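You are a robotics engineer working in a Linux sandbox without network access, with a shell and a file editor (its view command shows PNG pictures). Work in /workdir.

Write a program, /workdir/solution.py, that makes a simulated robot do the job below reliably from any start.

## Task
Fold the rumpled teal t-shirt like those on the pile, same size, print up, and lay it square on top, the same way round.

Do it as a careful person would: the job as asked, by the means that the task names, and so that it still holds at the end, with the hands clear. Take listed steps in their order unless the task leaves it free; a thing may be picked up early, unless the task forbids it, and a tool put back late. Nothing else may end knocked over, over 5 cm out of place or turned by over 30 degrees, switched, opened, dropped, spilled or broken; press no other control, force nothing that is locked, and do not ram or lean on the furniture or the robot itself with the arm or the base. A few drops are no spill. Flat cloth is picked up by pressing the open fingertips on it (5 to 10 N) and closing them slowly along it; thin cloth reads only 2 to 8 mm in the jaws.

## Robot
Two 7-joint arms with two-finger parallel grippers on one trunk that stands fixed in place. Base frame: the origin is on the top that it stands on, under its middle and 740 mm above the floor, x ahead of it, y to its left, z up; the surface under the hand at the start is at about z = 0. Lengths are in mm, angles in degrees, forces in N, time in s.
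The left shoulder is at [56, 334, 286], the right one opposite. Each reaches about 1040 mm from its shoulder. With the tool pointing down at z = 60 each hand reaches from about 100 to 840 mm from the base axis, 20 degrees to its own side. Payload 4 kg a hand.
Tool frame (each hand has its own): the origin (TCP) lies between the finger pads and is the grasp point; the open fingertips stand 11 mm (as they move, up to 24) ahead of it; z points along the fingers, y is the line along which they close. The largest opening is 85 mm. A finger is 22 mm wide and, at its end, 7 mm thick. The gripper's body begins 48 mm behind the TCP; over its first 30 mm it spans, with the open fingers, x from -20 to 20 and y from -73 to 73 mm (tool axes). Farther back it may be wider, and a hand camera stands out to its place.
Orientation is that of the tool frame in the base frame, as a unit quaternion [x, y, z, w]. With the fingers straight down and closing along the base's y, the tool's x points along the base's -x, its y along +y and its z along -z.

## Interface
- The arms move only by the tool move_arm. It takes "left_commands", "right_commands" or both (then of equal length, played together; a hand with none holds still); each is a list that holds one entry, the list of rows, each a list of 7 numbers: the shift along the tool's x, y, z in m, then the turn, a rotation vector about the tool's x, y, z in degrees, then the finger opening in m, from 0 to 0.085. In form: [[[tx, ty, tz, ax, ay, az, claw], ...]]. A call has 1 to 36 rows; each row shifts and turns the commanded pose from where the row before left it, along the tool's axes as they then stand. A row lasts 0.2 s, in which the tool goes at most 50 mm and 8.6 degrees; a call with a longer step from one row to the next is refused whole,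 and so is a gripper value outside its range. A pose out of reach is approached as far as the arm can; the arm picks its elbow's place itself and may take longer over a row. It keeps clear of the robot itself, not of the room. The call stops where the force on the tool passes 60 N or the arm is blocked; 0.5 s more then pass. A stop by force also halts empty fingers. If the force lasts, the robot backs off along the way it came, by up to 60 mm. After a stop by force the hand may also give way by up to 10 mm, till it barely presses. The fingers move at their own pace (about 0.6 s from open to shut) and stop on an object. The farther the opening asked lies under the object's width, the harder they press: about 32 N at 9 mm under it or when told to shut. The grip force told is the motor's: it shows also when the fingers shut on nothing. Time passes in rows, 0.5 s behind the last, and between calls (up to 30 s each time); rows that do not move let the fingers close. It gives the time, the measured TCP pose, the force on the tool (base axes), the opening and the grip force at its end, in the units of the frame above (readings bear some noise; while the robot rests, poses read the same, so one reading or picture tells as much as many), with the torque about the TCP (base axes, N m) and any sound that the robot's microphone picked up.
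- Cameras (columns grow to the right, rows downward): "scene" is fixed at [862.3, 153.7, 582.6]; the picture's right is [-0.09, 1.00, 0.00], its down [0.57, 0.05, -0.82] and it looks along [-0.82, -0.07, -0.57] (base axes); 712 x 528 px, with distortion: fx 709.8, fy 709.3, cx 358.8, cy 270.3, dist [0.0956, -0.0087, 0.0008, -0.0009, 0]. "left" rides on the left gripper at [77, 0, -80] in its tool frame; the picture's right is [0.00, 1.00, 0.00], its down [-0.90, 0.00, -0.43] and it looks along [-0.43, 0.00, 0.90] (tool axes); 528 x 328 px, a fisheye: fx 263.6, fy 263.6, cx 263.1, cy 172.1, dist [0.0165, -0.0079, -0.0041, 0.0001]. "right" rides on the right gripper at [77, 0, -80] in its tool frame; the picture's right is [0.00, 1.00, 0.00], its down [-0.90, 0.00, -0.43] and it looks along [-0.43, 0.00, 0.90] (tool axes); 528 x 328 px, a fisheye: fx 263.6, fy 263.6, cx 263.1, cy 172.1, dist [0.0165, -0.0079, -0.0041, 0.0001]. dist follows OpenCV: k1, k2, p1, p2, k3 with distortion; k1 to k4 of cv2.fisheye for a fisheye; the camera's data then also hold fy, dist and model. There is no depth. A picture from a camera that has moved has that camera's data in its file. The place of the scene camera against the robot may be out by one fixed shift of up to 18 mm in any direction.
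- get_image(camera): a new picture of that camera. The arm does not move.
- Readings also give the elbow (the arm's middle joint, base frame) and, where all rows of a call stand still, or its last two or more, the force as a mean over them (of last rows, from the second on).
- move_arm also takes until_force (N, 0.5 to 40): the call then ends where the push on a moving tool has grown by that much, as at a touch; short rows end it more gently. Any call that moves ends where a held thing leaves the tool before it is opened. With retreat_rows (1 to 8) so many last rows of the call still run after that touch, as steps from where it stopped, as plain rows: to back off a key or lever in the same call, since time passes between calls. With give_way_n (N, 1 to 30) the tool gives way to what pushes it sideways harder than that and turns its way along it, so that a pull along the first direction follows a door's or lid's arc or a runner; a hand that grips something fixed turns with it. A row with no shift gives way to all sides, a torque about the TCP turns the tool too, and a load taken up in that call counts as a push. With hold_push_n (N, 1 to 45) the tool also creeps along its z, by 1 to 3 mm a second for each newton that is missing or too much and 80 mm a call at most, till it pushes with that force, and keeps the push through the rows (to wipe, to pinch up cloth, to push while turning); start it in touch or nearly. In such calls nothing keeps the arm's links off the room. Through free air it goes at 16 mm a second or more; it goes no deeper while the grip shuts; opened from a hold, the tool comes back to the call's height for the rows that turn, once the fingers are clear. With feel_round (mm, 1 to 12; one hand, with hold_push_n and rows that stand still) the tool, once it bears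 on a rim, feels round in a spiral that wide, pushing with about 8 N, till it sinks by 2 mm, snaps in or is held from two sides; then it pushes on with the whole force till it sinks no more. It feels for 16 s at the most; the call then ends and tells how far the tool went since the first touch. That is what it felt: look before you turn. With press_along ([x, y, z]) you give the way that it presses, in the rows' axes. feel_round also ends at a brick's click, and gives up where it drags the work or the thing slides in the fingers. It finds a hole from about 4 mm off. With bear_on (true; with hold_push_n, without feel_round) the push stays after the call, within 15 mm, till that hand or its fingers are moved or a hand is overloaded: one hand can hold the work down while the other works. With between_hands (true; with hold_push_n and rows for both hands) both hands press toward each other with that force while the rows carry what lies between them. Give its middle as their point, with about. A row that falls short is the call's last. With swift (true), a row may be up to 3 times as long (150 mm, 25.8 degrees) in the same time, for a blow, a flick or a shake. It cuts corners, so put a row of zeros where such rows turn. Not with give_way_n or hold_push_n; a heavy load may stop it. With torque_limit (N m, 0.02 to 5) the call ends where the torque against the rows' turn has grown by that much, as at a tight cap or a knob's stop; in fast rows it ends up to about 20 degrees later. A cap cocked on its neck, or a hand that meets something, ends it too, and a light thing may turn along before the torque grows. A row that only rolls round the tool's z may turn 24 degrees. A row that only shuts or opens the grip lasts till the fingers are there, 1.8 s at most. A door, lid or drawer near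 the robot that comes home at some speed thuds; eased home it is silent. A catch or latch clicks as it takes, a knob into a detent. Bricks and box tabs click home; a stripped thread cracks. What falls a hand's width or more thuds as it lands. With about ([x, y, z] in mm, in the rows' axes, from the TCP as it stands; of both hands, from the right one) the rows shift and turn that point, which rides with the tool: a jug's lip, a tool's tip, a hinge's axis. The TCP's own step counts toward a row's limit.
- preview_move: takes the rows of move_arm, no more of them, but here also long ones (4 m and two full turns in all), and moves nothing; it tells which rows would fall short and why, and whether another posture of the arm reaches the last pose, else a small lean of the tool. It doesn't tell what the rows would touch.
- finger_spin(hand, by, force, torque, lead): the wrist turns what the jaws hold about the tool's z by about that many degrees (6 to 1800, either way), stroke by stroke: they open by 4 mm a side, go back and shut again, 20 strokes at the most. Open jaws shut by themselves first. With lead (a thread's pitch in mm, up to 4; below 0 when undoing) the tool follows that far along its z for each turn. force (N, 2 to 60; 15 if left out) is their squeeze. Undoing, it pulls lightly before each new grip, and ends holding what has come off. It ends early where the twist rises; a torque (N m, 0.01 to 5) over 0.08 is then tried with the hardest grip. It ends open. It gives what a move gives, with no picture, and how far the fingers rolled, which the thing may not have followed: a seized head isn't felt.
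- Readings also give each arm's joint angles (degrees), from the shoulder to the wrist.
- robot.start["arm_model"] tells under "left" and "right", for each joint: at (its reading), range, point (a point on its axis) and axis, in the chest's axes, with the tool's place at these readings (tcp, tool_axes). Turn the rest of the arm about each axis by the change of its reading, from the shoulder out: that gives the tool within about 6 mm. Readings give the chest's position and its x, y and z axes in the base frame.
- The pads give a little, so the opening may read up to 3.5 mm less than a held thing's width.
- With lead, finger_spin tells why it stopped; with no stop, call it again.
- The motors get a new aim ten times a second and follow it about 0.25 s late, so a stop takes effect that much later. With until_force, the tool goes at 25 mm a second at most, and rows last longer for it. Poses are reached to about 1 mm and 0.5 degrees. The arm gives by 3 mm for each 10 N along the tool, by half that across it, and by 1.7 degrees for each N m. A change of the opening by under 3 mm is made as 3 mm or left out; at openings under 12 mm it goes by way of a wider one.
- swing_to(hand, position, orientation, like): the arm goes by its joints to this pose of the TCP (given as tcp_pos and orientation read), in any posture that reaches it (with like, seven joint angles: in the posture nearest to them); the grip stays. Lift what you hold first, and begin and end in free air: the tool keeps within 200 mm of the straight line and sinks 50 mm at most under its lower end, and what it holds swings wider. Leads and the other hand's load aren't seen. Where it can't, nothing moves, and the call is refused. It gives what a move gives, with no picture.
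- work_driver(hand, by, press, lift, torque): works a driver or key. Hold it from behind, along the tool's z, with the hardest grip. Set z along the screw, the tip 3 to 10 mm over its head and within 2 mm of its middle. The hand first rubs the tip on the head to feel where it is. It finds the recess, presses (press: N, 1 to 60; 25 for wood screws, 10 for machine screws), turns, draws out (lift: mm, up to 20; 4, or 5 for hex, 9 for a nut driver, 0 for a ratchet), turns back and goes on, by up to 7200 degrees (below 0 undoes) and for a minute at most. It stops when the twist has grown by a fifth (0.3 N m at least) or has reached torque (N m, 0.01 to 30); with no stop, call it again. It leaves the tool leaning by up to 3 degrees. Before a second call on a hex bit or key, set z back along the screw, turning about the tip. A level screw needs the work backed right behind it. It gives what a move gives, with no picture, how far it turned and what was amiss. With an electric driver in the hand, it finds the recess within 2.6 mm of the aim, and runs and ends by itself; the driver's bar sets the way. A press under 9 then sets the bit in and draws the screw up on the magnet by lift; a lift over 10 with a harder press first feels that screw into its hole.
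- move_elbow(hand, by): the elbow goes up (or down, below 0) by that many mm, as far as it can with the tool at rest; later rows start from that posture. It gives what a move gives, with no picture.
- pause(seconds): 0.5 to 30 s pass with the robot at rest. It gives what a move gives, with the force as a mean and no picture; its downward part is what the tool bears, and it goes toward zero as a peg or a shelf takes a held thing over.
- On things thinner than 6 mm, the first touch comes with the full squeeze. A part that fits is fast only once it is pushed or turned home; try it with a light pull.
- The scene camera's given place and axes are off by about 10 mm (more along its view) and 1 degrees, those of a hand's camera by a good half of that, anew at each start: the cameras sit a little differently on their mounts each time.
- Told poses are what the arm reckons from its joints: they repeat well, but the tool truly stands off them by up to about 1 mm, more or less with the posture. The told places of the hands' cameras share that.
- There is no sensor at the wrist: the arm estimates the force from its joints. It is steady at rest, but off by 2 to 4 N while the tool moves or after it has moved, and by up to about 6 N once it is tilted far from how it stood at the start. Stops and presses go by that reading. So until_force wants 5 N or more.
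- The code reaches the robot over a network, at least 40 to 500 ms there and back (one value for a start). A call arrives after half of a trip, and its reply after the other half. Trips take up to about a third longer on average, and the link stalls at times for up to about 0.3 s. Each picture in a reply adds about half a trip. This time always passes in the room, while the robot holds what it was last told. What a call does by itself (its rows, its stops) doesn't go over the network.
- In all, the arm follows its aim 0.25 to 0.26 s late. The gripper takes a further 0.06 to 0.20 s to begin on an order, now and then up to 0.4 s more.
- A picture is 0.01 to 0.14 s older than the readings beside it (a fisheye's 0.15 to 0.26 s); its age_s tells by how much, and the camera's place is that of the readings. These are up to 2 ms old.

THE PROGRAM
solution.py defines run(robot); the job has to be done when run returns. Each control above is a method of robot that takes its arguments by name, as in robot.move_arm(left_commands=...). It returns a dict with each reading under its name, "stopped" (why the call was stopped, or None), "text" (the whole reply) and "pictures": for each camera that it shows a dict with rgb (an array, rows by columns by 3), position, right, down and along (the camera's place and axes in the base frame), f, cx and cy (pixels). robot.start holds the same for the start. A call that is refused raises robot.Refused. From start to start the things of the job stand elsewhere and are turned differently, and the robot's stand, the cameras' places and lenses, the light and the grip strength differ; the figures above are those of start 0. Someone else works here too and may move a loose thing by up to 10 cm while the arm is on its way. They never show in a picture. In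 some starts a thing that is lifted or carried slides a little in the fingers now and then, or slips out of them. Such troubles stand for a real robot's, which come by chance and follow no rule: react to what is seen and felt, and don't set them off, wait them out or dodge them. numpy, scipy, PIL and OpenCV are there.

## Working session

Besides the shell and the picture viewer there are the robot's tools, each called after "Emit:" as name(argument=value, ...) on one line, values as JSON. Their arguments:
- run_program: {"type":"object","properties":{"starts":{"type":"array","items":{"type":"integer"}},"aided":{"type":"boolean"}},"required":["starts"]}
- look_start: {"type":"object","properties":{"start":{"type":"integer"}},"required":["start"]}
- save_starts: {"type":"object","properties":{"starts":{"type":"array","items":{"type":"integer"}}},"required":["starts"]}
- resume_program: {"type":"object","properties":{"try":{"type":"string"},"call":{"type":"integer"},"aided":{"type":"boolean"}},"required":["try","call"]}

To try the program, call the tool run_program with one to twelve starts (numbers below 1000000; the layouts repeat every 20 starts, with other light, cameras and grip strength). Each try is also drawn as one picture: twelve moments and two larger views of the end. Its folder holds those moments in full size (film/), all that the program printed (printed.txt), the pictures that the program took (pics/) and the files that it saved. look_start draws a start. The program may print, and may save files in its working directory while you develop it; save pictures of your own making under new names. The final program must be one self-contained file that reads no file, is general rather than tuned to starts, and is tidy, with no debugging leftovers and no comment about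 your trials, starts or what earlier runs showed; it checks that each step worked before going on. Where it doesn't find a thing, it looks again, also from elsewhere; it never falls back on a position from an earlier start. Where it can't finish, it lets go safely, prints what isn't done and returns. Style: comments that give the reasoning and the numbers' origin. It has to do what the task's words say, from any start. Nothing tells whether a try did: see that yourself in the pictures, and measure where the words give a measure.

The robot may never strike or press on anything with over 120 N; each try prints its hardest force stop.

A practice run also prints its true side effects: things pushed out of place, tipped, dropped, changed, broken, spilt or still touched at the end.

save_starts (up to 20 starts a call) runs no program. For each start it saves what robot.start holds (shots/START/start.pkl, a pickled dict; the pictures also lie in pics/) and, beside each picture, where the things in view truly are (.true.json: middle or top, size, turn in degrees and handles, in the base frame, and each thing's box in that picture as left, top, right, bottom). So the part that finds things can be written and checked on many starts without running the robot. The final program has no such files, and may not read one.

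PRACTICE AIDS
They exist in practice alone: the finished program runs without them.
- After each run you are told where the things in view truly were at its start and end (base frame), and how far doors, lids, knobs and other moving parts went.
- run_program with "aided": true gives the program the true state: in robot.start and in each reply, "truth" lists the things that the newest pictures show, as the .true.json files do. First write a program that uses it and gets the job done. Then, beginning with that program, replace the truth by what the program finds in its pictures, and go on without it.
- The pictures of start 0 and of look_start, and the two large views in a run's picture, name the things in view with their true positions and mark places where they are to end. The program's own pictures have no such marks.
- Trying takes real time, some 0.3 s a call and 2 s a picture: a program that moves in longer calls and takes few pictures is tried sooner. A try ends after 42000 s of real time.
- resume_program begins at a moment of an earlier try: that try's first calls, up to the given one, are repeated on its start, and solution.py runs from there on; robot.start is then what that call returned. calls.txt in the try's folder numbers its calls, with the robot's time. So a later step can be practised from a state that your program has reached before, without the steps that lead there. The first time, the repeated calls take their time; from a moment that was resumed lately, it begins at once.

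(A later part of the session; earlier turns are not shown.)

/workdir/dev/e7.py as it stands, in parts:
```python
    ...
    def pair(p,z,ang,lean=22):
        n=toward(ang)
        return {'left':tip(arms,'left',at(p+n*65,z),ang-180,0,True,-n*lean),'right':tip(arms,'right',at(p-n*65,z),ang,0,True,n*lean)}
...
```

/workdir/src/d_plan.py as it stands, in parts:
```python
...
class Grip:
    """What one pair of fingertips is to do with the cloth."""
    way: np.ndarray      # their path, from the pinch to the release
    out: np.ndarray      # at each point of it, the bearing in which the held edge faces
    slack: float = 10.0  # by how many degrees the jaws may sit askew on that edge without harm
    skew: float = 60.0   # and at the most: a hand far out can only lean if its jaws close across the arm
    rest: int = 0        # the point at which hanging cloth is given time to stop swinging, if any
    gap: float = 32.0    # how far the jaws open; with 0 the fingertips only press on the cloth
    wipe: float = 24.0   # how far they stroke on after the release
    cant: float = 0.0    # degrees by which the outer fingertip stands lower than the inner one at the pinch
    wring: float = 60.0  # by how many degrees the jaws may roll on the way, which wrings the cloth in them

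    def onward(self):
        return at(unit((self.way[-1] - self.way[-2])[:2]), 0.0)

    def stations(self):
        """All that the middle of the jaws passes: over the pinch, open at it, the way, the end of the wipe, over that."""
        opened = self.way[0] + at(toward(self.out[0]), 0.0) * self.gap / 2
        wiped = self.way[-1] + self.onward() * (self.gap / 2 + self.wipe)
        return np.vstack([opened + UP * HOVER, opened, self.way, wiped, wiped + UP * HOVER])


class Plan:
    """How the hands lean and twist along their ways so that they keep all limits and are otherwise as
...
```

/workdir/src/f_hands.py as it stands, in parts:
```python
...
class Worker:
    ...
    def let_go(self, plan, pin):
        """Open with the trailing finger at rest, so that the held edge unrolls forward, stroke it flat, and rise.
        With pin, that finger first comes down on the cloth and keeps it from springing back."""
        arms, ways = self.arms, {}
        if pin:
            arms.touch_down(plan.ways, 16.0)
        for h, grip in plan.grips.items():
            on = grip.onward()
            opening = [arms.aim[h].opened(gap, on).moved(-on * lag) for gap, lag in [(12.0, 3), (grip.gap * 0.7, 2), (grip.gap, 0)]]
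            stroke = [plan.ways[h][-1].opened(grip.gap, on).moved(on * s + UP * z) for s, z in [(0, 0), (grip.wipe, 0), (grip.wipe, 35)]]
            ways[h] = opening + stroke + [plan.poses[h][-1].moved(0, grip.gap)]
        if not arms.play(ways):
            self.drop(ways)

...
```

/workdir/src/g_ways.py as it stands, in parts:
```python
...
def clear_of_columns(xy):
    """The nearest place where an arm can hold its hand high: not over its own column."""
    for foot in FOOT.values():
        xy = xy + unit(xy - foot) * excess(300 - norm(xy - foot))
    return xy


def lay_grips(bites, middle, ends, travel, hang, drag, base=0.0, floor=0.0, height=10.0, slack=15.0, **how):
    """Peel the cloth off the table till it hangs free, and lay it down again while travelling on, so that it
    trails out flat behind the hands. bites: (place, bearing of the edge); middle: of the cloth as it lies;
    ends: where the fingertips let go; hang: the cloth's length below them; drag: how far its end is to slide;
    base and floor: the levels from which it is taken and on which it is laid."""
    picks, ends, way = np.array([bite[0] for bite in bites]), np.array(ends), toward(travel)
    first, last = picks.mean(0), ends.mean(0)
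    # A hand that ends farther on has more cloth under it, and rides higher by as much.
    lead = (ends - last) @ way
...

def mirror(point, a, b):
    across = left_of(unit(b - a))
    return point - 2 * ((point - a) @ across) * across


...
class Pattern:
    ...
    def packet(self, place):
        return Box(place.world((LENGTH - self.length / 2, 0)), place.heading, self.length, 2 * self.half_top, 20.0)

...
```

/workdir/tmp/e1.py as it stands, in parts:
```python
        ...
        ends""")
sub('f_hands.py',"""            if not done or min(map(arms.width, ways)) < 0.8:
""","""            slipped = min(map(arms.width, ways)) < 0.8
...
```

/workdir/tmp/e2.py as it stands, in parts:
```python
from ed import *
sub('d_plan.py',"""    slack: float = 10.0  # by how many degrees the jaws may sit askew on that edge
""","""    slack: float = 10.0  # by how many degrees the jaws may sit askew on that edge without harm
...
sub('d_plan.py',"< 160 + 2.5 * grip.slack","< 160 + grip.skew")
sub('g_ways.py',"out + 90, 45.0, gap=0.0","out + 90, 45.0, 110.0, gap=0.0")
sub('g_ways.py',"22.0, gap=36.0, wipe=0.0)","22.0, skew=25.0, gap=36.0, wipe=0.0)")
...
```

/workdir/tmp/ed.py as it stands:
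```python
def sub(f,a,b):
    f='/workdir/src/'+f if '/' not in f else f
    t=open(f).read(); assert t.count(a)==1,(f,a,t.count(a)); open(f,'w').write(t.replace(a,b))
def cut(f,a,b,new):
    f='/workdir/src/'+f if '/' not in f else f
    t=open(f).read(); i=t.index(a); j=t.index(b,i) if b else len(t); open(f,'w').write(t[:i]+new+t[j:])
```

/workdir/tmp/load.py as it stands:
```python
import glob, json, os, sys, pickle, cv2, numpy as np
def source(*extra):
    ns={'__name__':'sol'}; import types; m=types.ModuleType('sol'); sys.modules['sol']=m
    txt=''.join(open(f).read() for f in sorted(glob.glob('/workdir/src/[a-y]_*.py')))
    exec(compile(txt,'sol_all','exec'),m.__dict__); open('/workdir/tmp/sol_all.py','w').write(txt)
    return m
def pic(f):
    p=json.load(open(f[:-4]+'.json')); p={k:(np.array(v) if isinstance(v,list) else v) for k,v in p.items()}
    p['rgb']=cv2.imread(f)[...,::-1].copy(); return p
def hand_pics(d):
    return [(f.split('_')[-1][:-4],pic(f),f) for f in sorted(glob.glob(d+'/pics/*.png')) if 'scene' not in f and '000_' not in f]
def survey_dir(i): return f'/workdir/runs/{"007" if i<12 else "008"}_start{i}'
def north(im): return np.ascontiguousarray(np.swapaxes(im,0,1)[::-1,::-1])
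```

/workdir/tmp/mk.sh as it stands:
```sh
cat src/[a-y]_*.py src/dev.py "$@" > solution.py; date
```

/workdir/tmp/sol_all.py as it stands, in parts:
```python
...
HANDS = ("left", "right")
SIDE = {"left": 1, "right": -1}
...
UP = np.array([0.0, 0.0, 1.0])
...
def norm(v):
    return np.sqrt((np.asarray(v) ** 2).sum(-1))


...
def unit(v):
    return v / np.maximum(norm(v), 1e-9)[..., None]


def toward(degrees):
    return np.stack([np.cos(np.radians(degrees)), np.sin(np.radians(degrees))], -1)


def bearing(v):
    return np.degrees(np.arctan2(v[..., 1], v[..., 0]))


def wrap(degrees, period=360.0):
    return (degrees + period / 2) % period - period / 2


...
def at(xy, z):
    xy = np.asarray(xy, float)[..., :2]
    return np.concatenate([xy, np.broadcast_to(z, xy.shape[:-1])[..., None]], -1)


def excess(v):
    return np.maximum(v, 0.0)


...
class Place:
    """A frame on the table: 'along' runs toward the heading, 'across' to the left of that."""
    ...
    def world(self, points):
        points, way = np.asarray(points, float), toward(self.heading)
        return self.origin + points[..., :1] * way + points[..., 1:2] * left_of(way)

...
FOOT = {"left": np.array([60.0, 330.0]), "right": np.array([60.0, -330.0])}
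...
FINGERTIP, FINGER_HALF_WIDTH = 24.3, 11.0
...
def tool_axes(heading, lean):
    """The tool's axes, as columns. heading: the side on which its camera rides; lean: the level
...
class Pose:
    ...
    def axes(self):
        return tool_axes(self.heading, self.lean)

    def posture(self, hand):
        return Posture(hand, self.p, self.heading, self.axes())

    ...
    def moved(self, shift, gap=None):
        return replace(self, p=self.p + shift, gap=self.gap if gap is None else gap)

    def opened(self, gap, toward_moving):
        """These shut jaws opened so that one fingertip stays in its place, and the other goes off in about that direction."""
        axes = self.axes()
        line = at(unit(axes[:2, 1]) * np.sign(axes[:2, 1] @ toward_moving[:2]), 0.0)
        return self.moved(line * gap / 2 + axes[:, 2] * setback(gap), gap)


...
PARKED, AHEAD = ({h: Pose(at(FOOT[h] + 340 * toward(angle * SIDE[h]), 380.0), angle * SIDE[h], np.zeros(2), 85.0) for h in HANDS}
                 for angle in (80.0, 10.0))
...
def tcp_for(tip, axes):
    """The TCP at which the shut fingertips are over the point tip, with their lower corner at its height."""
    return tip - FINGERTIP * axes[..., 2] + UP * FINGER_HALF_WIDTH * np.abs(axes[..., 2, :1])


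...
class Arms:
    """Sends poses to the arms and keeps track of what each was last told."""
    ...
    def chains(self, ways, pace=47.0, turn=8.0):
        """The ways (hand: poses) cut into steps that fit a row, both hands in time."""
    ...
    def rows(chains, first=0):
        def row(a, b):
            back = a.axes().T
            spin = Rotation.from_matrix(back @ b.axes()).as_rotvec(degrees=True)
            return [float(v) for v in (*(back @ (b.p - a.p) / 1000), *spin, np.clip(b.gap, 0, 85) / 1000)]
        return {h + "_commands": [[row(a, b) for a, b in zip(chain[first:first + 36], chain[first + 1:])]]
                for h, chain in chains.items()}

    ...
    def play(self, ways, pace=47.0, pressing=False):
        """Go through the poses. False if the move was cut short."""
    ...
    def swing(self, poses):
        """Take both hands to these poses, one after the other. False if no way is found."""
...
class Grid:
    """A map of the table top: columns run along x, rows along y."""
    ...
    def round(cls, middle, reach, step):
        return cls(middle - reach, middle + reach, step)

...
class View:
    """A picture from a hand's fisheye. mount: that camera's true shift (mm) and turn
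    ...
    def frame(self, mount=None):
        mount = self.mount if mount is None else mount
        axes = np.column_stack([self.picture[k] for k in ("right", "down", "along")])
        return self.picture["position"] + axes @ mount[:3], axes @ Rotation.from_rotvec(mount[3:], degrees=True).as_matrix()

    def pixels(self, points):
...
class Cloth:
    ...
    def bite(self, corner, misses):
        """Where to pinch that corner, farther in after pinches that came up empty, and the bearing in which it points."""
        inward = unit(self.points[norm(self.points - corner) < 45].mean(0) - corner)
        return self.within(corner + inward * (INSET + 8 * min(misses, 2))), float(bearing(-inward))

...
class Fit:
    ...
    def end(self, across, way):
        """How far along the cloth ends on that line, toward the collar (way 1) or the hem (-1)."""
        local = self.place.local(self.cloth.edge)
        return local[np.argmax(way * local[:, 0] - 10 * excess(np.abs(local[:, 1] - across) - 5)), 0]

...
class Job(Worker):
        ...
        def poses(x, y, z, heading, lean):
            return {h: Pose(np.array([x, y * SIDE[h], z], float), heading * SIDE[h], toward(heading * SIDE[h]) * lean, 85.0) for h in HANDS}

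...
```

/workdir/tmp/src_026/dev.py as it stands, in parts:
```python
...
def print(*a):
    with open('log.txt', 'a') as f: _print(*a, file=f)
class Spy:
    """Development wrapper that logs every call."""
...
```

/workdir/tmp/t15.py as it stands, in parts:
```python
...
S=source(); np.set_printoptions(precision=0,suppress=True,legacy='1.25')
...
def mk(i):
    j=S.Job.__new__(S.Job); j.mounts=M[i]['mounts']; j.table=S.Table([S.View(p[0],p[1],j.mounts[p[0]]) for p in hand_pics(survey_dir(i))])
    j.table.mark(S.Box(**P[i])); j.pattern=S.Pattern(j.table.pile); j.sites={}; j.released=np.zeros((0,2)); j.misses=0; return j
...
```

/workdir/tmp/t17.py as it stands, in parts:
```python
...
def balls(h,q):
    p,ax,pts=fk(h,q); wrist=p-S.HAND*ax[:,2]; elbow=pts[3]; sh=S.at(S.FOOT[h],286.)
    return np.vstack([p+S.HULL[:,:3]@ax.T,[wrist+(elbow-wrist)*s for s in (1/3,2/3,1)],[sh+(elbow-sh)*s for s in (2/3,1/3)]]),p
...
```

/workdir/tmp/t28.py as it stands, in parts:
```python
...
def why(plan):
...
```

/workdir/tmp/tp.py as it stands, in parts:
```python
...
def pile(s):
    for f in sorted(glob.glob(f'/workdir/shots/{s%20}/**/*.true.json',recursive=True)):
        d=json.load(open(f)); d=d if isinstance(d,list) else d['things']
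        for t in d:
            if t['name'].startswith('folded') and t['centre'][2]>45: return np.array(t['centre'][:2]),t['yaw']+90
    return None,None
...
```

```bash
cd /workdir/tmp; export OMP_NUM_THREADS=1; cat > e3.py <<'E'
from ed import *
cut('g_ways.py',"def lay_grips(","def mirror(",'''def transit(start, end, top):
    """The points at which hanging cloth is carried from one place to another, at that height or above."""
    if min(start[0], end[0]) > -60:
        return at([clear_of_columns(np.maximum((start + end) / 2, (220, -np.inf)))], top)
    # What stands behind the robot is reached round the mast, through the middle of the gap between it and a column.
    turns = np.clip(np.linspace(bearing(start), bearing(end), 5)[1:-1], -125, 125)
    return at(toward(turns) * (GAP_R + 1.5 * excess(90 - np.abs(turns)))[:, None], top + GAP_LIFT)
GAP_R, GAP_LIFT = 175.0, 60.0


def lay_grips(bites, middle, ends, travel, hang, drag, base=0.0, floor=0.0, height=10.0, slack=15.0, **how):
    """Peel the cloth off the table till it hangs free, and lay it down again while travelling on, so that it
    trails out flat behind the hands. bites: (place, bearing of the edge); middle: of the cloth as it lies;
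    ends: where the fingertips let go; hang: the cloth's length below them; drag: how far its end is to slide;
    base and floor: the levels from which it is taken and on which it is laid."""
    picks, ends, way = np.array([bite[0] for bite in bites]), np.array(ends), toward(travel)
    first, last = picks.mean(0), ends.mean(0)
    # A hand that ends farther on has more cloth under it, and rides higher by as much.
    lead = (ends - last) @ way
    top, start = hang + max(base, floor) + 25, last - way * (hang + drag)
    peak = first + unit(middle - first) * min(norm(middle - first), 0.5 * hang)
    peak = clear_of_columns(peak + unit(start - peak) * min(norm(start - peak), 40))
    peel = np.array([(0, 0, 0), (0.15, 0.28, 0), (0.45, 0.58, 0.1), (0.8, 0.85, 0.3), (1, 1, 0.5)])
    carried = np.vstack([transit(peak, start, top), at(start, top)])
    # The cloth is paid out straight down as the hands go on.
    down = np.array([(0.08, 0.9), (0.3, 0.72), (0.55, 0.5), (0.78, 0.28), (0.93, 0.12), (1, 0)])
    centre = np.vstack([at(first + (peak - first) * peel[:, :1], base + (top - base) * peel[:, 1]), carried,
                        at(start + (last - start) * down[:, :1], floor + height + (hang - height) * down[:, 1])])
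    rest = len(centre) - len(down) - 1
    turned, raised = (np.pad(begun, (0, len(centre) - len(begun)), constant_values=1) for begun in ([*peel[:, 2], 0.8], peel[:, 1]))
    landed = np.pad(np.pi / 2 * down[:, 0] ** 2, (rest + 1, 0))
    tilt = at(np.sin(landed)[:, None] * way, np.cos(landed) * raised)
    choices = []
    for hands in itertools.permutations(HANDS, len(bites)):
        if len(bites) == 1:
            turn, half, line = wrap(travel - bites[0][1], 180) * turned, np.zeros(len(turned)), 0.0
        else:
            # The line from the right hand to the left one turns the way round on which the arms don't cross.
            before, after = (SIDE[hands[0]] * (pair[0] - pair[1]) for pair in (picks, ends - lead[:, None] * way))
            line = 90 + wrap(bearing(before) - 90)
            turn = (90 + wrap(bearing(after) - 90) - line) * turned
            half = (norm(before) + (norm(after) - norm(before)) * turned) / 2
        choices.append({h: Grip(centre + at(SIDE[h] * half[:, None] * toward(line + turn), 0.0) + ahead * tilt, out + turn, slack, rest=rest, **how)
                        for h, (_, out), ahead in zip(hands, bites, lead)})
    return choices


''')
sub('d_plan.py',"""    wipe: float = 24.0   # how far they stroke on after the release
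""","""    loose: float = 1.0   # what share of that they open at the release
    wipe: float = 24.0   # how far they stroke on after it
""")
sub('d_plan.py',"self.onward() * (self.gap / 2 + self.wipe)","self.onward() * (self.loose * self.gap / 2 + self.wipe)")
sub('f_hands.py',"""            on = grip.onward()
            opening = [arms.aim[h].opened(gap, on).moved(-on * lag) for gap, lag in [(12.0, 3), (grip.gap * 0.7, 2), (grip.gap, 0)]]
            stroke = [plan.ways[h][-1].opened(grip.gap, on).moved(on * s + UP * z) for s, z in [(0, 0), (grip.wipe, 0), (grip.wipe, 35)]]
            ways[h] = opening + stroke + [plan.poses[h][-1].moved(0, grip.gap)]""","""            on, wide = grip.onward(), grip.loose * grip.gap
            opening = [arms.aim[h].opened(gap, on).moved(-on * lag) for gap, lag in [(12.0, 3), (0.7 * wide, 2), (wide, 0)]]
            stroke = [plan.ways[h][-1].opened(wide, on).moved(on * s + UP * z) for s, z in [(0, 0), (grip.wipe, 0), (grip.wipe, 35)]]
            ways[h] = opening + stroke + [plan.poses[h][-1].moved(0, wide)]""")
E
python3 e3.py; cd ..; cat > tmp/t32.py <<'E'
import sys; sys.path.insert(0,'/workdir/tmp')
from t28 import *
import itertools
j=mk(18); T=j.table; P=j.pattern; pile=T.pile
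def test(a):
    drag,spread,off,back,R,lift,loose,site=a; S.GAP_R,S.GAP_LIFT=R,lift
    P.SPREAD=np.array([spread,-spread]); place=S.Place(np.array(site[:2],float),site[2]); packet=P.packet(place); inset=38.
    local=np.column_stack([np.full(2,inset-packet.length/2),P.SPREAD]); ends=pile.world(local*(1,-1)-(8-back,off))
    ch=S.lay_grips([(p,packet.heading+180) for p in packet.world(local)],packet.world((-packet.length/4,0)),ends,pile.heading+180,hang=packet.length-inset,drag=drag,floor=pile.top,height=20.,slack=8.,skew=20.,gap=58.,loose=loose,wipe=0.,cant=12.,wring=40.)[0]
    pl=[S.Plan(ch,dict(left=a_,right=b_),T) for a_ in (-3,-1) for b_ in (-3,-1,1)]
    return f'{a}'+''.join(f'\n  cost {p.cost:.0f} fault {p.fault:.0f} {list(p.turns.values())}'+why(p)+' | '+' '.join(f'{h[0]}{k}:{w[k].lean}{w[k].heading:.0f}' for h,w in p.ways.items() for k in (6,8,-1)) for p in sorted(pl,key=lambda p:p.cost)[:2])
s=(150,-120,30)
A=[(20,55,10,10,175,60,.4,s),(20,55,10,10,175,120,.4,s),(20,55,10,10,175,0,.4,s),(20,55,10,10,150,120,.4,s),(20,67,0,0,175,120,.4,s),(20,55,0,10,175,120,.4,s),(40,55,10,10,175,120,.4,s),(20,55,10,10,175,200,.4,s),(20,55,10,10,175,120,.4,(200,-200,50)),(20,55,10,10,175,120,.4,(200,-100,0))]
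print(pile); print('\n'.join(Pool(2).map(test,A,1)))
E
time python3 tmp/t32.py
```

```text
Box(origin=array([-82., 192.]), heading=-119.05460357666016, length=221.0, width=185.0, top=58.0)
(20, 55, 10, 10, 175, 60, 0.4, (150, -120, 30))
  cost 365 fault 27 [-3, -3] r:hit@17=27 | l6:[12. -1.]-17 l8:[19. -6.]-18 l-1:[ 6. 19.]-31 r6:[-2. 17.]-12 r8:[20. 19.]1 r-1:[-77.  28.]10
  cost 367 fault 27 [-3, -1] r:hit@17=27 | l6:[33. -4.]-26 l8:[32. -9.]-26 l-1:[11.  6.]-19 r6:[-0. 39.]123 r8:[24. 39.]125 r-1:[-77.  28.]139
(20, 55, 10, 10, 175, 120, 0.4, (150, -120, 30))
  cost 325 fault 27 [-3, -3] r:hit@14=27 | l6:[10.  1.]-10 l8:[18. -3.]-10 l-1:[ 6. 18.]-30 r6:[-2. 17.]-10 r8:[20. 19.]7 r-1:[-74.  22.]-64
  cost 366 fault 27 [-3, -1] r:hit@17=26 | l6:[22. -5.]-24 l8:[ 21. -12.]-25 l-1:[11.  6.]-19 r6:[-0. 41.]123 r8:[24. 39.]124 r-1:[-77.  28.]138
(20, 55, 10, 10, 175, 0, 0.4, (150, -120, 30))
  cost 369 fault 27 [-3, -1] r:hit@17=26 | l6:[28. -2.]-21 l8:[28. -8.]-23 l-1:[11.  7.]-15 r6:[-0. 39.]129 r8:[24. 38.]129 r-1:[-77.  28.]139
  cost 378 fault 27 [-3, -3] r:hit@17=27 | l6:[19.  1.]-30 l8:[21. -4.]-29 l-1:[ 8. 14.]-29 r6:[-2. 32.]12 r8:[23. 27.]25 r-1:[-76.  29.]-6
(20, 55, 10, 10, 150, 120, 0.4, (150, -120, 30))
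  cost 455 fault 23 [-3, 1] l:straight@2=8 r:hit@17=23 clash@1=11 | l6:[20. -6.]1 l8:[ 14. -13.]-12 l-1:[14.  2.]-35 r6:[-5.  3.]228 r8:[6. 5.]240 r-1:[-60.  28.]140
  cost 489 fault 30 [-3, -1] r:hit@17=27 | l6:[20.  3.]7 l8:[20.  2.]1 l-1:[10. 10.]-9 r6:[-18.  19.]172 r8:[-5. 14.]174 r-1:[-80.  28.]138
(20, 67, 0, 0, 175, 120, 0.4, (150, -120, 30))
  cost 340 fault 20 [-3, 1] l:straight@2=6 r:hit@17=20 clash@2=7 | l6:[17.  4.]2 l8:[19. -0.]-4 l-1:[12.  6.]-33 r6:[-3.  4.]235 r8:[10.  6.]259 r-1:[-58.  26.]139
  cost 479 fault 30 [-3, -1] l:bend@8=3 r:hit@10=29 | l6:[23. -8.]-21 l8:[ 17. -18.]-25 l-1:[11. 10.]-1 r6:[-18.  11.]161 r8:[-1. 19.]158 r-1:[-82.  24.]154
(20, 55, 0, 10, 175, 120, 0.4, (150, -120, 30))
  cost 270 fault 24 [-3, -3] r:hit@14=22 | l6:[13.  1.]-12 l8:[21. -3.]-13 l-1:[ 6. 20.]-28 r6:[-3. 17.]6 r8:[18. 22.]21 r-1:[-76.  24.]-44
  cost 383 fault 17 [-3, 1] l:straight@2=8 r:hit@17=17 clash@1=11 | l6:[19.  2.]10 l8:[14. -3.]-5 l-1:[13.  4.]-32 r6:[-5.  5.]235 r8:[ 5. 10.]239 r-1:[-59.  26.]143
(40, 55, 10, 10, 175, 120, 0.4, (150, -120, 30))
  cost 384 fault 26 [-3, -3] l:bend@9=4 r:hit@17=26 | l6:[23. -5.]-59 l8:[ 37. -12.]-61 l-1:[ 0. 41.]-34 r6:[-3.  5.]-33 r8:[18. 10.]-16 r-1:[-76.  26.]-44
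  cost 414 fault 29 [-3, -1] r:hit@17=29 | l6:[21. -3.]-27 l8:[ 29. -10.]-25 l-1:[ 9. 13.]-13 r6:[-23.  16.]132 r8:[-11.  20.]142 r-1:[-78.  26.]139
(20, 55, 10, 10, 175, 200, 0.4, (150, -120, 30))
  cost 396 fault 28 [-3, -1] l:bend@8=14 r:hit@17=26 | l6:[ 6. -1.]-13 l8:[ 8. -5.]-13 l-1:[10.  8.]-12 r6:[-5. 28.]188 r8:[18. 27.]187 r-1:[-78.  28.]139
  cost 543 fault 28 [-3, 1] l:bend@8=14 r:hit@17=23 clash@3=9 | l6:[-5.  5.]27 l8:[-1.  1.]9 l-1:[11.  6.]-33 r6:[-15.  12.]215 r8:[-1. 12.]231 r-1:[-60.  28.]140
(20, 55, 10, 10, 175, 120, 0.4, (200, -200, 50))
  cost 361 fault 27 [-3, -3] r:hit@17=27 | l6:[15. -3.]-16 l8:[19. -7.]-15 l-1:[ 4. 21.]-31 r6:[-2. 16.]-15 r8:[21. 18.]-1 r-1:[-77.  27.]13
  cost 455 fault 29 [-3, -1] l:bend@8=4 r:hit@17=29 | l6:[25. -9.]-30 l8:[ 24. -16.]-28 l-1:[12.  3.]-27 r6:[-20.  14.]148 r8:[-7. 20.]154 r-1:[-80.  26.]142
(20, 55, 10, 10, 175, 120, 0.4, (200, -100, 0))
  cost 263 fault 22 [-3, 1] r:hit@17=22 | l6:[18.  2.]-4 l8:[13. -1.]-3 l-1:[13.  5.]-34 r6:[-11.   6.]224 r8:[ 5. 10.]236 r-1:[-60.  28.]143
  cost 306 fault 22 [-1, 1] l:roll@14=4 r:hit@17=22 | l6:[-3.  6.]55 l8:[-2.  3.]10 l-1:[-5. 41.]58 r6:[-17.   8.]218 r8:[-1. 14.]227 r-1:[-60.  28.]144
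real	0m10.317s
user	0m17.869s
sys	0m0.205s
```

```bash
cd /workdir; grep -h "preview_move" runs/02[246]_start*/log.txt | grep -v "every row" | cut -c1-600 | head -8; cat src/dev.py; ls dev; grep -h "preview_move" runs/00*/log.txt runs/00*/printed.txt 2>/dev/null | grep -v "every row" | cut -c1-500 | head -5
```

```text
  #233 preview_move left hand would fall short: row 17 (row 17: the arm would meet the other arm; short by 54.0 mm and 10.0 degrees; another posture of the arm reaches the last pose)
  #2118 preview_move left hand would fall short: row 16 (row 16: the arm would meet the other arm; short by 121.0 mm and 15.0 degrees; another posture of the arm reaches the last pose) right hand would fall short: row 16 (row 16: the arm would meet the other arm; short by 98.0 mm and 27.0 degrees; no clear posture reaches the last pose from here)
  #2121 preview_move left hand would fall short: row 16 (row 16: the arm would meet the other arm; short by 109.0 mm and 14.0 degrees; another posture of the arm reaches the last pose) right hand would fall short: row 16 (row 16: the arm would meet the other arm; short by 106.0 mm and 29.0 degrees; no clear posture reaches the last pose from here; it does with the tool turned by [-15.0, -25.0, 6.0] degrees about the base axes)
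  #2356 preview_move left hand would fall short: row 16 (row 16: the arm would meet the other arm; short by 120.0 mm and 13.0 degrees; another posture of the arm reaches the last pose) right hand would fall short: row 16 (row 16: the arm would meet the other arm; short by 98.0 mm and 28.0 degrees; no clear posture reaches the last pose from here)
  #215 preview_move left hand would fall short: row 16 (row 16: joint 4 at its end (1 is at the shoulder); short by 123.0 mm and 28.0 degrees; another posture of the arm reaches the last pose)
  #76 preview_move left hand would fall short: row 17 (row 17: the arm would meet the other arm; short by 24.0 mm and 1.0 degrees; no clear posture reaches the last pose from here; it does with the tool turned by [-13.0, 2.0, 7.0] degrees about the base axes)
  #130 preview_move left hand would fall short: row 8, 9 (row 8: the arm would meet the other arm; short by 48.0 mm and 7.0 degrees; another posture of the arm reaches the last pose)
  #151 preview_move left hand would fall short: row 8, 9 (row 8: the arm would meet the other arm; short by 50.0 mm and 8.0 degrees; another posture of the arm reaches the last pose)


import time as _time, json as _json, re as _re
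_T0 = _time.time()
_print = print
def print(*a):
    with open('log.txt', 'a') as f: _print(*a, file=f)
class Spy:
    """Development wrapper that logs every call."""
    def __init__(s, robot):
        s._r = robot; s.start = robot.start; s.Refused = robot.Refused; s.n = 0; s.truth = None; s.pile = None
        s._truth(robot.start)
    def _truth(s, st):
        for t in st.get('truth') or []:
            if t['name'] == 'toddler t-shirt': s.truth = t
            if t['name'].startswith('folded') and t['centre'][2] > 45: s.pile = t
    def __getattr__(s, name):
        f = getattr(s._r, name)
        def call(**kw):
            try:
                st = f(**kw)
            except s.Refused as e:
                print('   REFUSED', name, e); raise
            s.n += 1; s._truth(st)
            extra = [l for l in st['text'].split('\n') if not l.startswith(('left_', 'right_', 'time_s', 'chest', 'pictures', 'stops so far')) and 'joints allow a turn' not in l]
            if 'left_tcp_pos' in st and name != 'preview_move':
                out = f"  #{s.n} {name} t={st['time_s']} real={_time.time()-_T0:.0f}"
                for h in ('left', 'right'):
                    if h + '_commands' in kw or kw.get('hand') == h:
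                        out += f" | {h[0]} {np.round(st[h+'_tcp_pos']).astype(int).tolist()} F{np.round(st[h+'_force']).astype(int).tolist()} w{st[h+'_gripper_width']}/{st[h+'_gripper_force']:.0f} q{np.round(st[h+'_joint angles']).astype(int).tolist()}".replace(', ', ',')
                print(out, *extra)
            elif name == 'get_image':
                t = s.truth
                print(f"  #{s.n} image {kw['camera']}", '' if not t else _json.dumps({k: t[k] for k in ('own_corners', 'neck', 'lies_open', 'top_z')}).replace('.0,', ',').replace('.0]', ']').replace(' ', ''))
            else:
                print(f"  #{s.n} {name}", *extra)
            return st
        return call
common.py
e1.py
e10.py
e2.py
e3.py
e4.py
e5.py
e6.py
e7.py
e8.py
e9.py
hook.py
lib0.py
lib1.py
lib2.py
util.py
x1.py
x2.py
x3.py
x4.py
```

```bash
cd /workdir; cat > dev/x5.py <<'E'

import re as _re2
def _short(arms, ways):
    ch=arms.chains(ways,pace=1000.,turn=60.)
    t=arms.robot._r.preview_move(**arms.rows(ch))['text']
    m=_re2.search(r'(left|right) hand would fall short: row (\d+)[^(]*\(row \d+: ([^;]*);',t)
    if not m: return None,'ok'
    return ch[m[1]][int(m[2])],m[3]
def run(robot):
    robot=Spy(robot); arms=Arms(robot)
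    col=FOOT['left']; A=np.array([14.,226.]); way=toward(61.)
    for H0 in (-30.,150.):
        print('swing',arms.swing({'left':PARKED['left'],'right':Pose(np.array([190.,110.,330.]),H0,np.array([-10.,20.]),85.)}))
        arms.play({'right':[arms.aim['right'].moved(0,0.)]*3})
        for gap in (0.,24.):
          for dH in (0,-40,40):
            for lean in [(0,25),(-15,25),(-25,25),(-35,25),(-45,25),(-55,25),(-25,15),(-40,15),(-25,35),(-40,35)]:
                L=np.array(lean,float); ax=tool_axes(H0+dH,L); P=lambda xy,z:Pose(tcp_for(at(xy,z),ax),H0+dH,L,gap)
                w=[P((90,160),220),P(A-60*way,130)]+[P(A+s*way,80) for s in range(-50,41,5)]
                p,t=_short(arms,{'right':w})
                s=None if p is None else round(float((p.p[:2]+FINGERTIP*p.axes()[:2,2]-A)@way))
                print('A',H0+dH,gap,lean,s,None if p is None else round(p.p[2]),t)
        for dH in (0,-40,40):
            for lean in [(0,20),(15,15),(30,15),(20,30),(35,30),(0,40),(15,0),(30,0),(-20,20),(-30,0),(-30,-15)]:
                L=np.array(lean,float); ax=tool_axes(H0+dH,L); P=lambda xy,z:Pose(tcp_for(at(xy,z),ax),H0+dH,L,0.)
                w=[P((60,160),330),P((-30,150),310)]+[P(A-s*way,275) for s in range(120,271,10)]
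                p,t=_short(arms,{'right':w})
                s=None if p is None else round(float((p.p[:2]+FINGERTIP*p.axes()[:2,2]-A)@way))
                print('S',H0+dH,lean,s,None if p is None else round(p.p[2]),t)
E
bash tmp/mk.sh dev/x5.py
```

```text
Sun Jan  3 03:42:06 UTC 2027
```

Emit:
run_program(starts=[38], aided=true)

```text
start 38: the program ran to its end; ended at 45 s after 192 calls; force stops 0; side effects: none; picture: runs/027_start38/film.png
truly, at the start (base frame, mm): toddler t-shirt middle [210.0, 70.0, 26.0], its own corners (two of the hem, then the upper outer ends) [[191.0, 70.0, 1.0], [243.0, 29.0, 1.0], [276.0, 3.0, 5.0], [122.0, 116.0, 1.0]], the middle of its top edge [251.0, -37.0, 1.0], 24% lying open
truly, at the end (base frame, mm): toddler t-shirt middle [210.0, 70.0, 26.0], its own corners (two of the hem, then the upper outer ends) [[191.0, 70.0, 1.0], [243.0, 29.0, 1.0], [276.0, 3.0, 5.0], [122.0, 116.0, 1.0]], the middle of its top edge [251.0, -37.0, 1.0], 24% lying open; folded toddler t-shirt middle [-87.0, 193.0, 52.0], turned 151.0 degrees; folded toddler t-shirt middle [-94.0, 183.0, 31.0], turned 153.0 degrees; folded toddler t-shirt middle [-85.0, 185.0, 10.0], turned 150.0 degrees
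```

```bash
cd /workdir; d=$(ls -d runs/*_start38 | tail -1); grep -v '^[AS] ' $d/log.txt | cut -c1-200; grep '^[AS] ' $d/log.txt | sed 's/the arm would meet //; s/, /,/' | awk '{k=$1" "$2" "($1=="A"?$3:""); if(k!=p) printf "\n%s:",k; p=k; $1="";$2=""; if(k~/^A/) $3=""; printf "%s |",$0}' | sed 's/  */ /g'
```

```text
  #1 swing_to t=8.2 real=5 | l [119,665,380] F[-1,0,-2] w85.2/0 q[-85,4,-5,89,0,87,0]
  #2 swing_to t=20.1 real=12 | r [190,110,330] F[-2,1,-1] w85.2/0 q[59,11,-2,94,-20,63,-84]
swing True
  #3 move_arm t=22.1 real=13 | r [190,110,330] F[-2,0,-1] w0.0/17 q[59,11,-3,94,-20,63,-84]
  #4 swing_to t=28.4 real=33 | l [119,665,380] F[-1,0,-2] w85.2/0 q[-85,4,-5,89,0,87,0]
  #5 swing_to t=38.2 real=39 | r [190,110,330] F[0,1,1] w0.0/16 q[61,10,-1,95,-20,63,96]
swing True
  #6 move_arm t=39.4 real=40 | r [190,110,330] F[0,1,1] w0.0/17 q[61,11,-1,95,-20,63,96]

A -30.0 0.0: (0,25) None None ok | (-15,25) None None ok | (-25,25) None None ok | (-35,25) None None ok | (-45,25) None None ok | (-55,25) None None ok | (-25,15) 25 107 the robot's body | (-40,15) 35 105 the robot's body | (-25,35) None None ok | (-40,35) None None ok |
A -70.0 0.0: (0,25) None None ok | (-15,25) None None ok | (-25,25) None None ok | (-35,25) None None ok | (-45,25) None None ok | (-55,25) None None ok | (-25,15) 35 105 the robot's body | (-40,15) None None ok | (-25,35) None None ok | (-40,35) None None ok |
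A 10.0 0.0: (0,25) None None ok | (-15,25) 40 103 the robot's body | (-25,25) 40 103 the robot's body | (-35,25) None None ok | (-45,25) None None ok | (-55,25) None None ok | (-25,15) 20 105 the robot's body | (-40,15) 20 104 the robot's body | (-25,35) None None ok | (-40,35) None None ok |
A -30.0 24.0: (0,25) None None ok | (-15,25) None None ok | (-25,25) None None ok | (-35,25) None None ok | (-45,25) None None ok | (-55,25) None None ok | (-25,15) 25 107 the robot's body | (-40,15) 35 105 the robot's body | (-25,35) None None ok | (-40,35) None None ok |
A -70.0 24.0: (0,25) None None ok | (-15,25) None None ok | (-25,25) None None ok | (-35,25) None None ok | (-45,25) None None ok | (-55,25) None None ok | (-25,15) 35 105 the robot's body | (-40,15) None None ok | (-25,35) None None ok | (-40,35) None None ok |
A 10.0 24.0: (0,25) None None ok | (-15,25) 40 103 the robot's body | (-25,25) 40 103 the robot's body | (-35,25) None None ok | (-45,25) None None ok | (-55,25) None None ok | (-25,15) 20 105 the robot's body | (-40,15) 20 104 the robot's body | (-25,35) None None ok | (-40,35) None None ok |
S -30.0 : (0,20) -140 300 the robot's body | (15,15) -88 334 the robot's body | (30,15) -88 334 the robot's body | (20,30) -88 330 the robot's body | (35,30) -35 349 the robot's body | (0,40) -120 297 the robot's body | (15,0) -160 301 the robot's body | (30,0) -88 336 the robot's body | (-20,20) -150 301 the robot's body | (-30,0) -190 301 the robot's body | (-30,-15) -210 299 the robot's body |
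S -70.0 : (0,20) -120 301 the robot's body | (15,15) -88 334 the robot's body | (30,15) -35 351 the robot's body | (20,30) -88 333 the robot's body | (35,30) -35 350 joint 7 at its end (1 is at the shoulder) | (0,40) -120 300 the robot's body | (15,0) -88 334 the robot's body | (30,0) -35 353 the robot's body | (-20,20) -180 301 the robot's body | (-30,0) -210 298 the robot's body | (-30,-15) -240 296 the robot's body |
S 10.0 : (0,20) -140 298 the robot's body | (15,15) -88 336 the robot's body | (30,15) -88 336 the robot's body | (20,30) -88 334 the robot's body | (35,30) -35 354 the robot's body | (0,40) -120 295 the robot's body | (15,0) -170 301 the robot's body | (30,0) -120 301 the robot's body | (-20,20) -160 299 the robot's body | (-30,0) -200 301 the robot's body | (-30,-15) -210 301 the robot's body |
A 150.0 0.0: (0,25) None None ok | (-15,25) None None ok | (-25,25) None None ok | (-35,25) None None ok | (-45,25) None None ok | (-55,25) None None ok | (-25,15) 25 107 the robot's body | (-40,15) 35 105 the robot's body | (-25,35) None None ok | (-40,35) None None ok |
A 110.0 0.0: (0,25) None None ok | (-15,25) 35 106 the other arm | (-25,25) 30 106 the other arm | (-35,25) 30 104 the other arm | (-45,25) None None ok | (-55,25) None None ok | (-25,15) 0 105 the other arm | (-40,15) 0 103 the robot's body | (-25,35) None None ok | (-40,35) None None ok |
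A 190.0 0.0: (0,25) None None ok | (-15,25) 40 103 the robot's body | (-25,25) 40 103 the robot's body | (-35,25) None None ok | (-45,25) None None ok | (-55,25) None None ok | (-25,15) 20 105 the robot's body | (-40,15) 25 104 the robot's body | (-25,35) None None ok | (-40,35) None None ok |
A 150.0 24.0: (0,25) None None ok | (-15,25) None None ok | (-25,25) None None ok | (-35,25) None None ok | (-45,25) None None ok | (-55,25) None None ok | (-25,15) 25 107 the robot's body | (-40,15) 35 105 the robot's body | (-25,35) None None ok | (-40,35) None None ok |
A 110.0 24.0: (0,25) None None ok | (-15,25) 35 106 the other arm | (-25,25) 30 106 the other arm | (-35,25) 30 104 the other arm | (-45,25) None None ok | (-55,25) None None ok | (-25,15) 0 105 the other arm | (-40,15) 0 103 the robot's body | (-25,35) None None ok | (-40,35) None None ok |
A 190.0 24.0: (0,25) None None ok | (-15,25) 40 103 the robot's body | (-25,25) 40 103 the robot's body | (-35,25) None None ok | (-45,25) None None ok | (-55,25) None None ok | (-25,15) 20 105 the robot's body | (-40,15) 25 104 the robot's body | (-25,35) None None ok | (-40,35) None None ok |
S 150.0 : (0,20) -140 300 the robot's body | (15,15) -120 299 the robot's body | (30,15) -88 334 the robot's body | (20,30) -88 330 the robot's body | (35,30) -35 349 the robot's body | (0,40) -120 297 the robot's body | (15,0) -180 301 the robot's body | (30,0) -120 301 the robot's body | (-20,20) -150 301 the robot's body | (-30,0) -190 301 the robot's body | (-30,-15) -210 299 the robot's body |
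S 110.0 : (0,20) -140 301 the robot's body | (15,15) -120 299 the robot's body | (30,15) -88 331 the robot's body | (20,30) -88 333 the robot's body | (35,30) -35 350 the robot's body | (0,40) -120 300 the robot's body | (15,0) -170 299 the robot's body | (30,0) -120 298 the robot's body | (-20,20) -180 301 the robot's body | (-30,0) -210 298 the robot's body | (-30,-15) -240 296 the robot's body |
S 190.0 : (0,20) -120 298 the robot's body | (15,15) -120 301 the robot's body | (30,15) -88 336 the robot's body | (20,30) -88 334 the robot's body | (35,30) -35 354 the robot's body | (0,40) -88 330 the robot's body | (15,0) -170 301 the robot's body | (30,0) -120 301 the robot's body | (-20,20) -150 299 the robot's body | (-30,0) -200 301 the robot's body | (-30,-15) -210 301 the robot's body |
```

```bash
cd /workdir; export OMP_NUM_THREADS=1; cat > tmp/t33.py <<'E'
import sys,re; sys.path.insert(0,'/workdir/tmp')
from load import *
S=source(); np.set_printoptions(precision=0,suppress=True,legacy='1.25',linewidth=200)
A=np.array([14.,226.]); way=S.toward(61.)
for l in open('/workdir/runs/027_start38/log.txt'):
    m=re.match(r'S (\S+) \((\S+), (\S+)\) (\S+) (\S+) (.*)',l)
    if m and int(m[4])<-125 and float(m[1])<20:
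        H=float(m[1]); L=np.array([float(m[2]),float(m[3])]); ax=S.tool_axes(H,L); p=S.Pose(S.tcp_for(S.at(A+(int(m[4])+5)*way,275),ax),H,L,0.).posture('right')
        print('S',H,L,m[4],(S.norm(p.balls[:,:2])-S.RADII-32)[:14])
    m=re.match(r'A (\S+) 0.0 \((\S+), (\S+)\) (\d+) (\S+) (.*)',l)
    if m:
        H=float(m[1]); L=np.array([float(m[2]),float(m[3])]); ax=S.tool_axes(H,L); p=S.Pose(S.tcp_for(S.at(A+(int(m[4])-2)*way,80),ax),H,L,0.).posture('right')
        print('A',H,L,m[4],(S.norm(p.balls[:,:2]-S.FOOT['left'])-S.RADII-52)[:14],m[6])
E
python3 tmp/t33.py
```

```text
A -30.0 [-25.  15.] 25 [ 44.   2.  58.  -1.  21.  30.  82.  76.  40.  64.  84. 144. 207. 267.] the arm would meet the robot's body
A -30.0 [-40.  15.] 35 [ 32.  -9.  48.  -2.  23.  28.  81.  88.  54.  91. 125. 161. 206. 253.] the arm would meet the robot's body
A -70.0 [-25.  15.] 35 [ 26.   3.  35.  12.  14.   5.  97.  80.  34.  59.  79. 139. 202. 263.] the arm would meet the robot's body
A 10.0 [-15.  25.] 40 [ 33.  -4.  59.  -2.  29.  72.  46.  57.  54.  81. 104. 167. 228. 284.] the arm would meet the robot's body
A 10.0 [-25.  25.] 40 [ 32.  -5.  58.  -3.  31.  69.  52.  68.  60.  92. 121. 174. 227. 277.] the arm would meet the robot's body
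A 10.0 [-25.  15.] 20 [ 47.   8.  64.  -1.  25.  63.  48.  54.  44.  67.  86. 147. 209. 269.] the arm would meet the robot's body
A 10.0 [-40.  15.] 20 [ 46.   5.  64.  -1.  31.  64.  54.  73.  60.  96. 129. 166. 211. 257.] the arm would meet the robot's body
S -30.0 [ 0. 20.] -140 [ 49.  70.  28.  55.   3.  65. -20. -57. -17. -30. -42.   9.  97. 185.]
S -30.0 [15.  0.] -160 [ 55.  72.  59.  80.  54. 122.  -0.  17.  63.  74.  79.  11.  15.  82.]
S -30.0 [-20.  20.] -150 [ 38.  60.   4.  43. -23.  27.  -7. -29. -48. -50. -37.  30. 117. 202.]
S -30.0 [-30.   0.] -190 [ 31.  45.   1.  38. -13.  40. -13.  -9. -13.   1.  18.  -2.  55. 132.]
S -30.0 [-30. -15.] -210 [ 34.  43.  11.  42.   4.  63. -15.   4.  15.  37.  58. -10.   3.  74.]
S -70.0 [-20.  20.] -180 [ 44.  29.  23.   1. -40.  17. -25. -44. -75. -60. -37.  50. 141. 226.]
S -70.0 [-30.   0.] -210 [ 44.  23.  22.   3. -28.  38. -31. -54. -33. -18.   0.  -2.  66. 145.]
S -70.0 [-30. -15.] -240 [ 52.  23.  34.   1. -15.  53. -28. -54. -12.   7.  28. -27.  15.  92.]
S 10.0 [ 0. 20.] -140 [ 38.  78.   7.  67.   3.  54.  29. -27. -17. -30. -42.   9.  97. 184.]
S 10.0 [15.  0.] -170 [ 41.  78.  37.  91.  52. 110.  39.  35.  61.  73.  79.  14.  21.  88.]
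S 10.0 [-20.  20.] -160 [ 24.  61. -16.  43. -30.   9.  27. -16. -58. -57. -39.  36. 124. 209.]
S 10.0 [-30.   0.] -200 [ 18.  51. -19.  42. -21.  13.  21.   8. -23.  -8.   9.  -2.  61. 139.]
S 10.0 [-30. -15.] -210 [ 21.  54.  -8.  56.   4.  40.  30.  33.  15.  37.  58. -10.   3.  75.]
A 150.0 [-25.  15.] 25 [  2.  44.  -1.  58.  21.  78.  13.  12.  40.  64.  84. 144. 207. 267.] the arm would meet the robot's body
A 150.0 [-40.  15.] 35 [ -9.  32.  -2.  48.  23.  83.  -8.  18.  54.  91. 125. 161. 206. 253.] the arm would meet the robot's body
A 110.0 [-15.  25.] 35 [  9.  33.  22.  52.  33. 100. -16.  15.  58.  85. 107. 171. 232. 288.] the arm would meet the other arm
A 110.0 [-25.  25.] 30 [ 12.  37.  27.  53.  38. 106. -17.  23.  66.  98. 126. 179. 232. 281.] the arm would meet the other arm
A 110.0 [-35.  25.] 30 [ 11.  35.  29.  51.  41. 108. -16.  33.  75. 113. 148. 188. 231. 272.] the arm would meet the other arm
A 110.0 [-25.  15.] 0 [ 34.  61.  37.  69.  42. 109. -10.  12.  58.  79.  97. 158. 219. 277.] the arm would meet the other arm
A 110.0 [-40.  15.] 0 [ 33.  58.  38.  64.  45. 113. -13.  27.  71. 104. 134. 174. 218. 263.] the arm would meet the robot's body
A 190.0 [-15.  25.] 40 [ -4.  33.  -2.  59.  29.  61.  74.  65.  54.  81. 104. 167. 228. 284.] the arm would meet the robot's body
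A 190.0 [-25.  25.] 40 [ -5.  32.  -3.  58.  31.  67.  67.  63.  60.  92. 121. 174. 227. 277.] the arm would meet the robot's body
A 190.0 [-25.  15.] 20 [  8.  47.  -1.  64.  25.  59.  68.  49.  44.  67.  86. 147. 209. 269.] the arm would meet the robot's body
A 190.0 [-40.  15.] 25 [  1.  41.  -5.  60.  28.  69.  54.  51.  58.  94. 127. 165. 209. 256.] the arm would meet the robot's body
```

```bash
cd /workdir; ls runs/027_start38/film | head -20; python3 -c "
from PIL import Image
import glob
fs=sorted(glob.glob('runs/027_start38/film/*'))
a=Image.open('runs/027_start38/film.png'); print(a.size)
w,h=a.size
a.crop((0,int(h*0.55),w,h)).save('tmp/a.png')"
```

```text
00_0s.png
01_8s.png
02_8s.png
03_20s.png
04_20s.png
05_25s.png
06_25s.png
07_38s.png
08_38s.png
09_43s.png
10_43s.png
11_45s.png
(1280, 1000)
```

View /workdir/tmp/a.png

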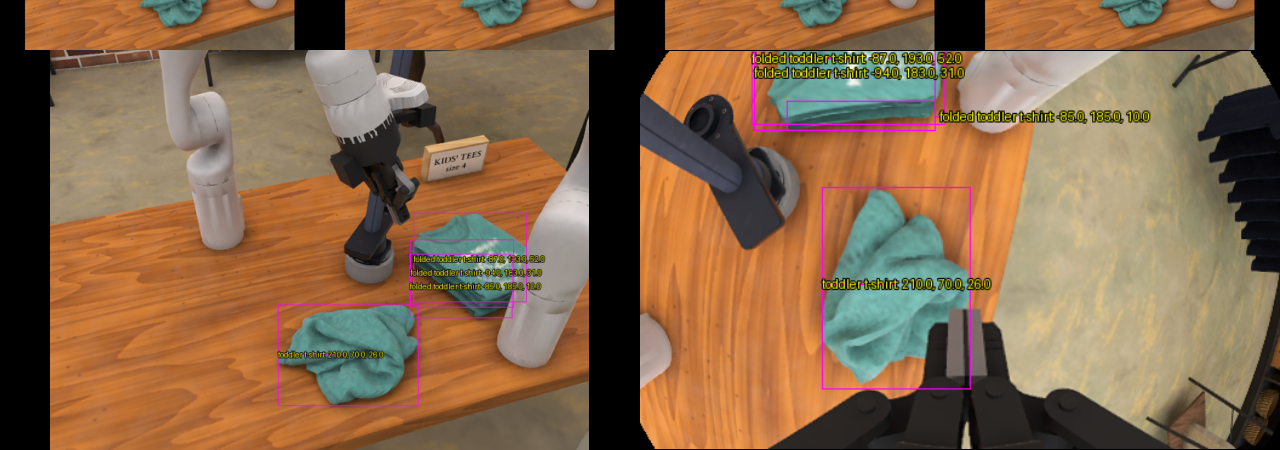

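```bash
cd /workdir; export OMP_NUM_THREADS=1; cat > tmp/t34.py <<'E'
import sys; sys.path.insert(0,'/workdir/tmp')
from t15 import *
j=mk(18); vs=[S.View(p[0],p[1],j.mounts[p[0]]) for p in hand_pics(survey_dir(18))]
# side elevation: every view projected on the plane y=0
g=S.Grid((-400,-20),(200,700),1.5); ims=[]
for k,v in enumerate(vs):
    P=np.dstack([g.xy[...,0],np.zeros(g.shape),g.xy[...,1]]); u,w,sh=v.pixels(P)
    im=cv2.remap(v.picture['rgb'][...,::-1].copy(),u.astype(np.float32),w.astype(np.float32),cv2.INTER_LINEAR); im[~sh]=0
    o=v.frame()[0]
    if sh[100:300,150:330].mean()>0.25 and abs(o[1])>60:
        im=im[::-1].copy()
        for z in range(0,700,100): cv2.line(im,(0,int(im.shape[0]-(z+20)/1.5)),(400,int(im.shape[0]-(z+20)/1.5)),(0,255,255),1)
        for x in range(-400,200,100): cv2.line(im,(int((x+400)/1.5),0),(int((x+400)/1.5),480),(0,255,255) if x else (0,0,255),1)
        cv2.putText(im,str(o.round()),(3,16),0,0.5,(255,255,255),1); ims.append(im)
print(len(ims)); ims=ims[-4:]
cv2.imwrite('/workdir/tmp/a.png',np.hstack(ims+[cv2.resize(cv2.imread('/workdir/shots/18/pics/000_scene.png'),(647,480))]))
E
python3 tmp/t34.py
```

```text
4
```

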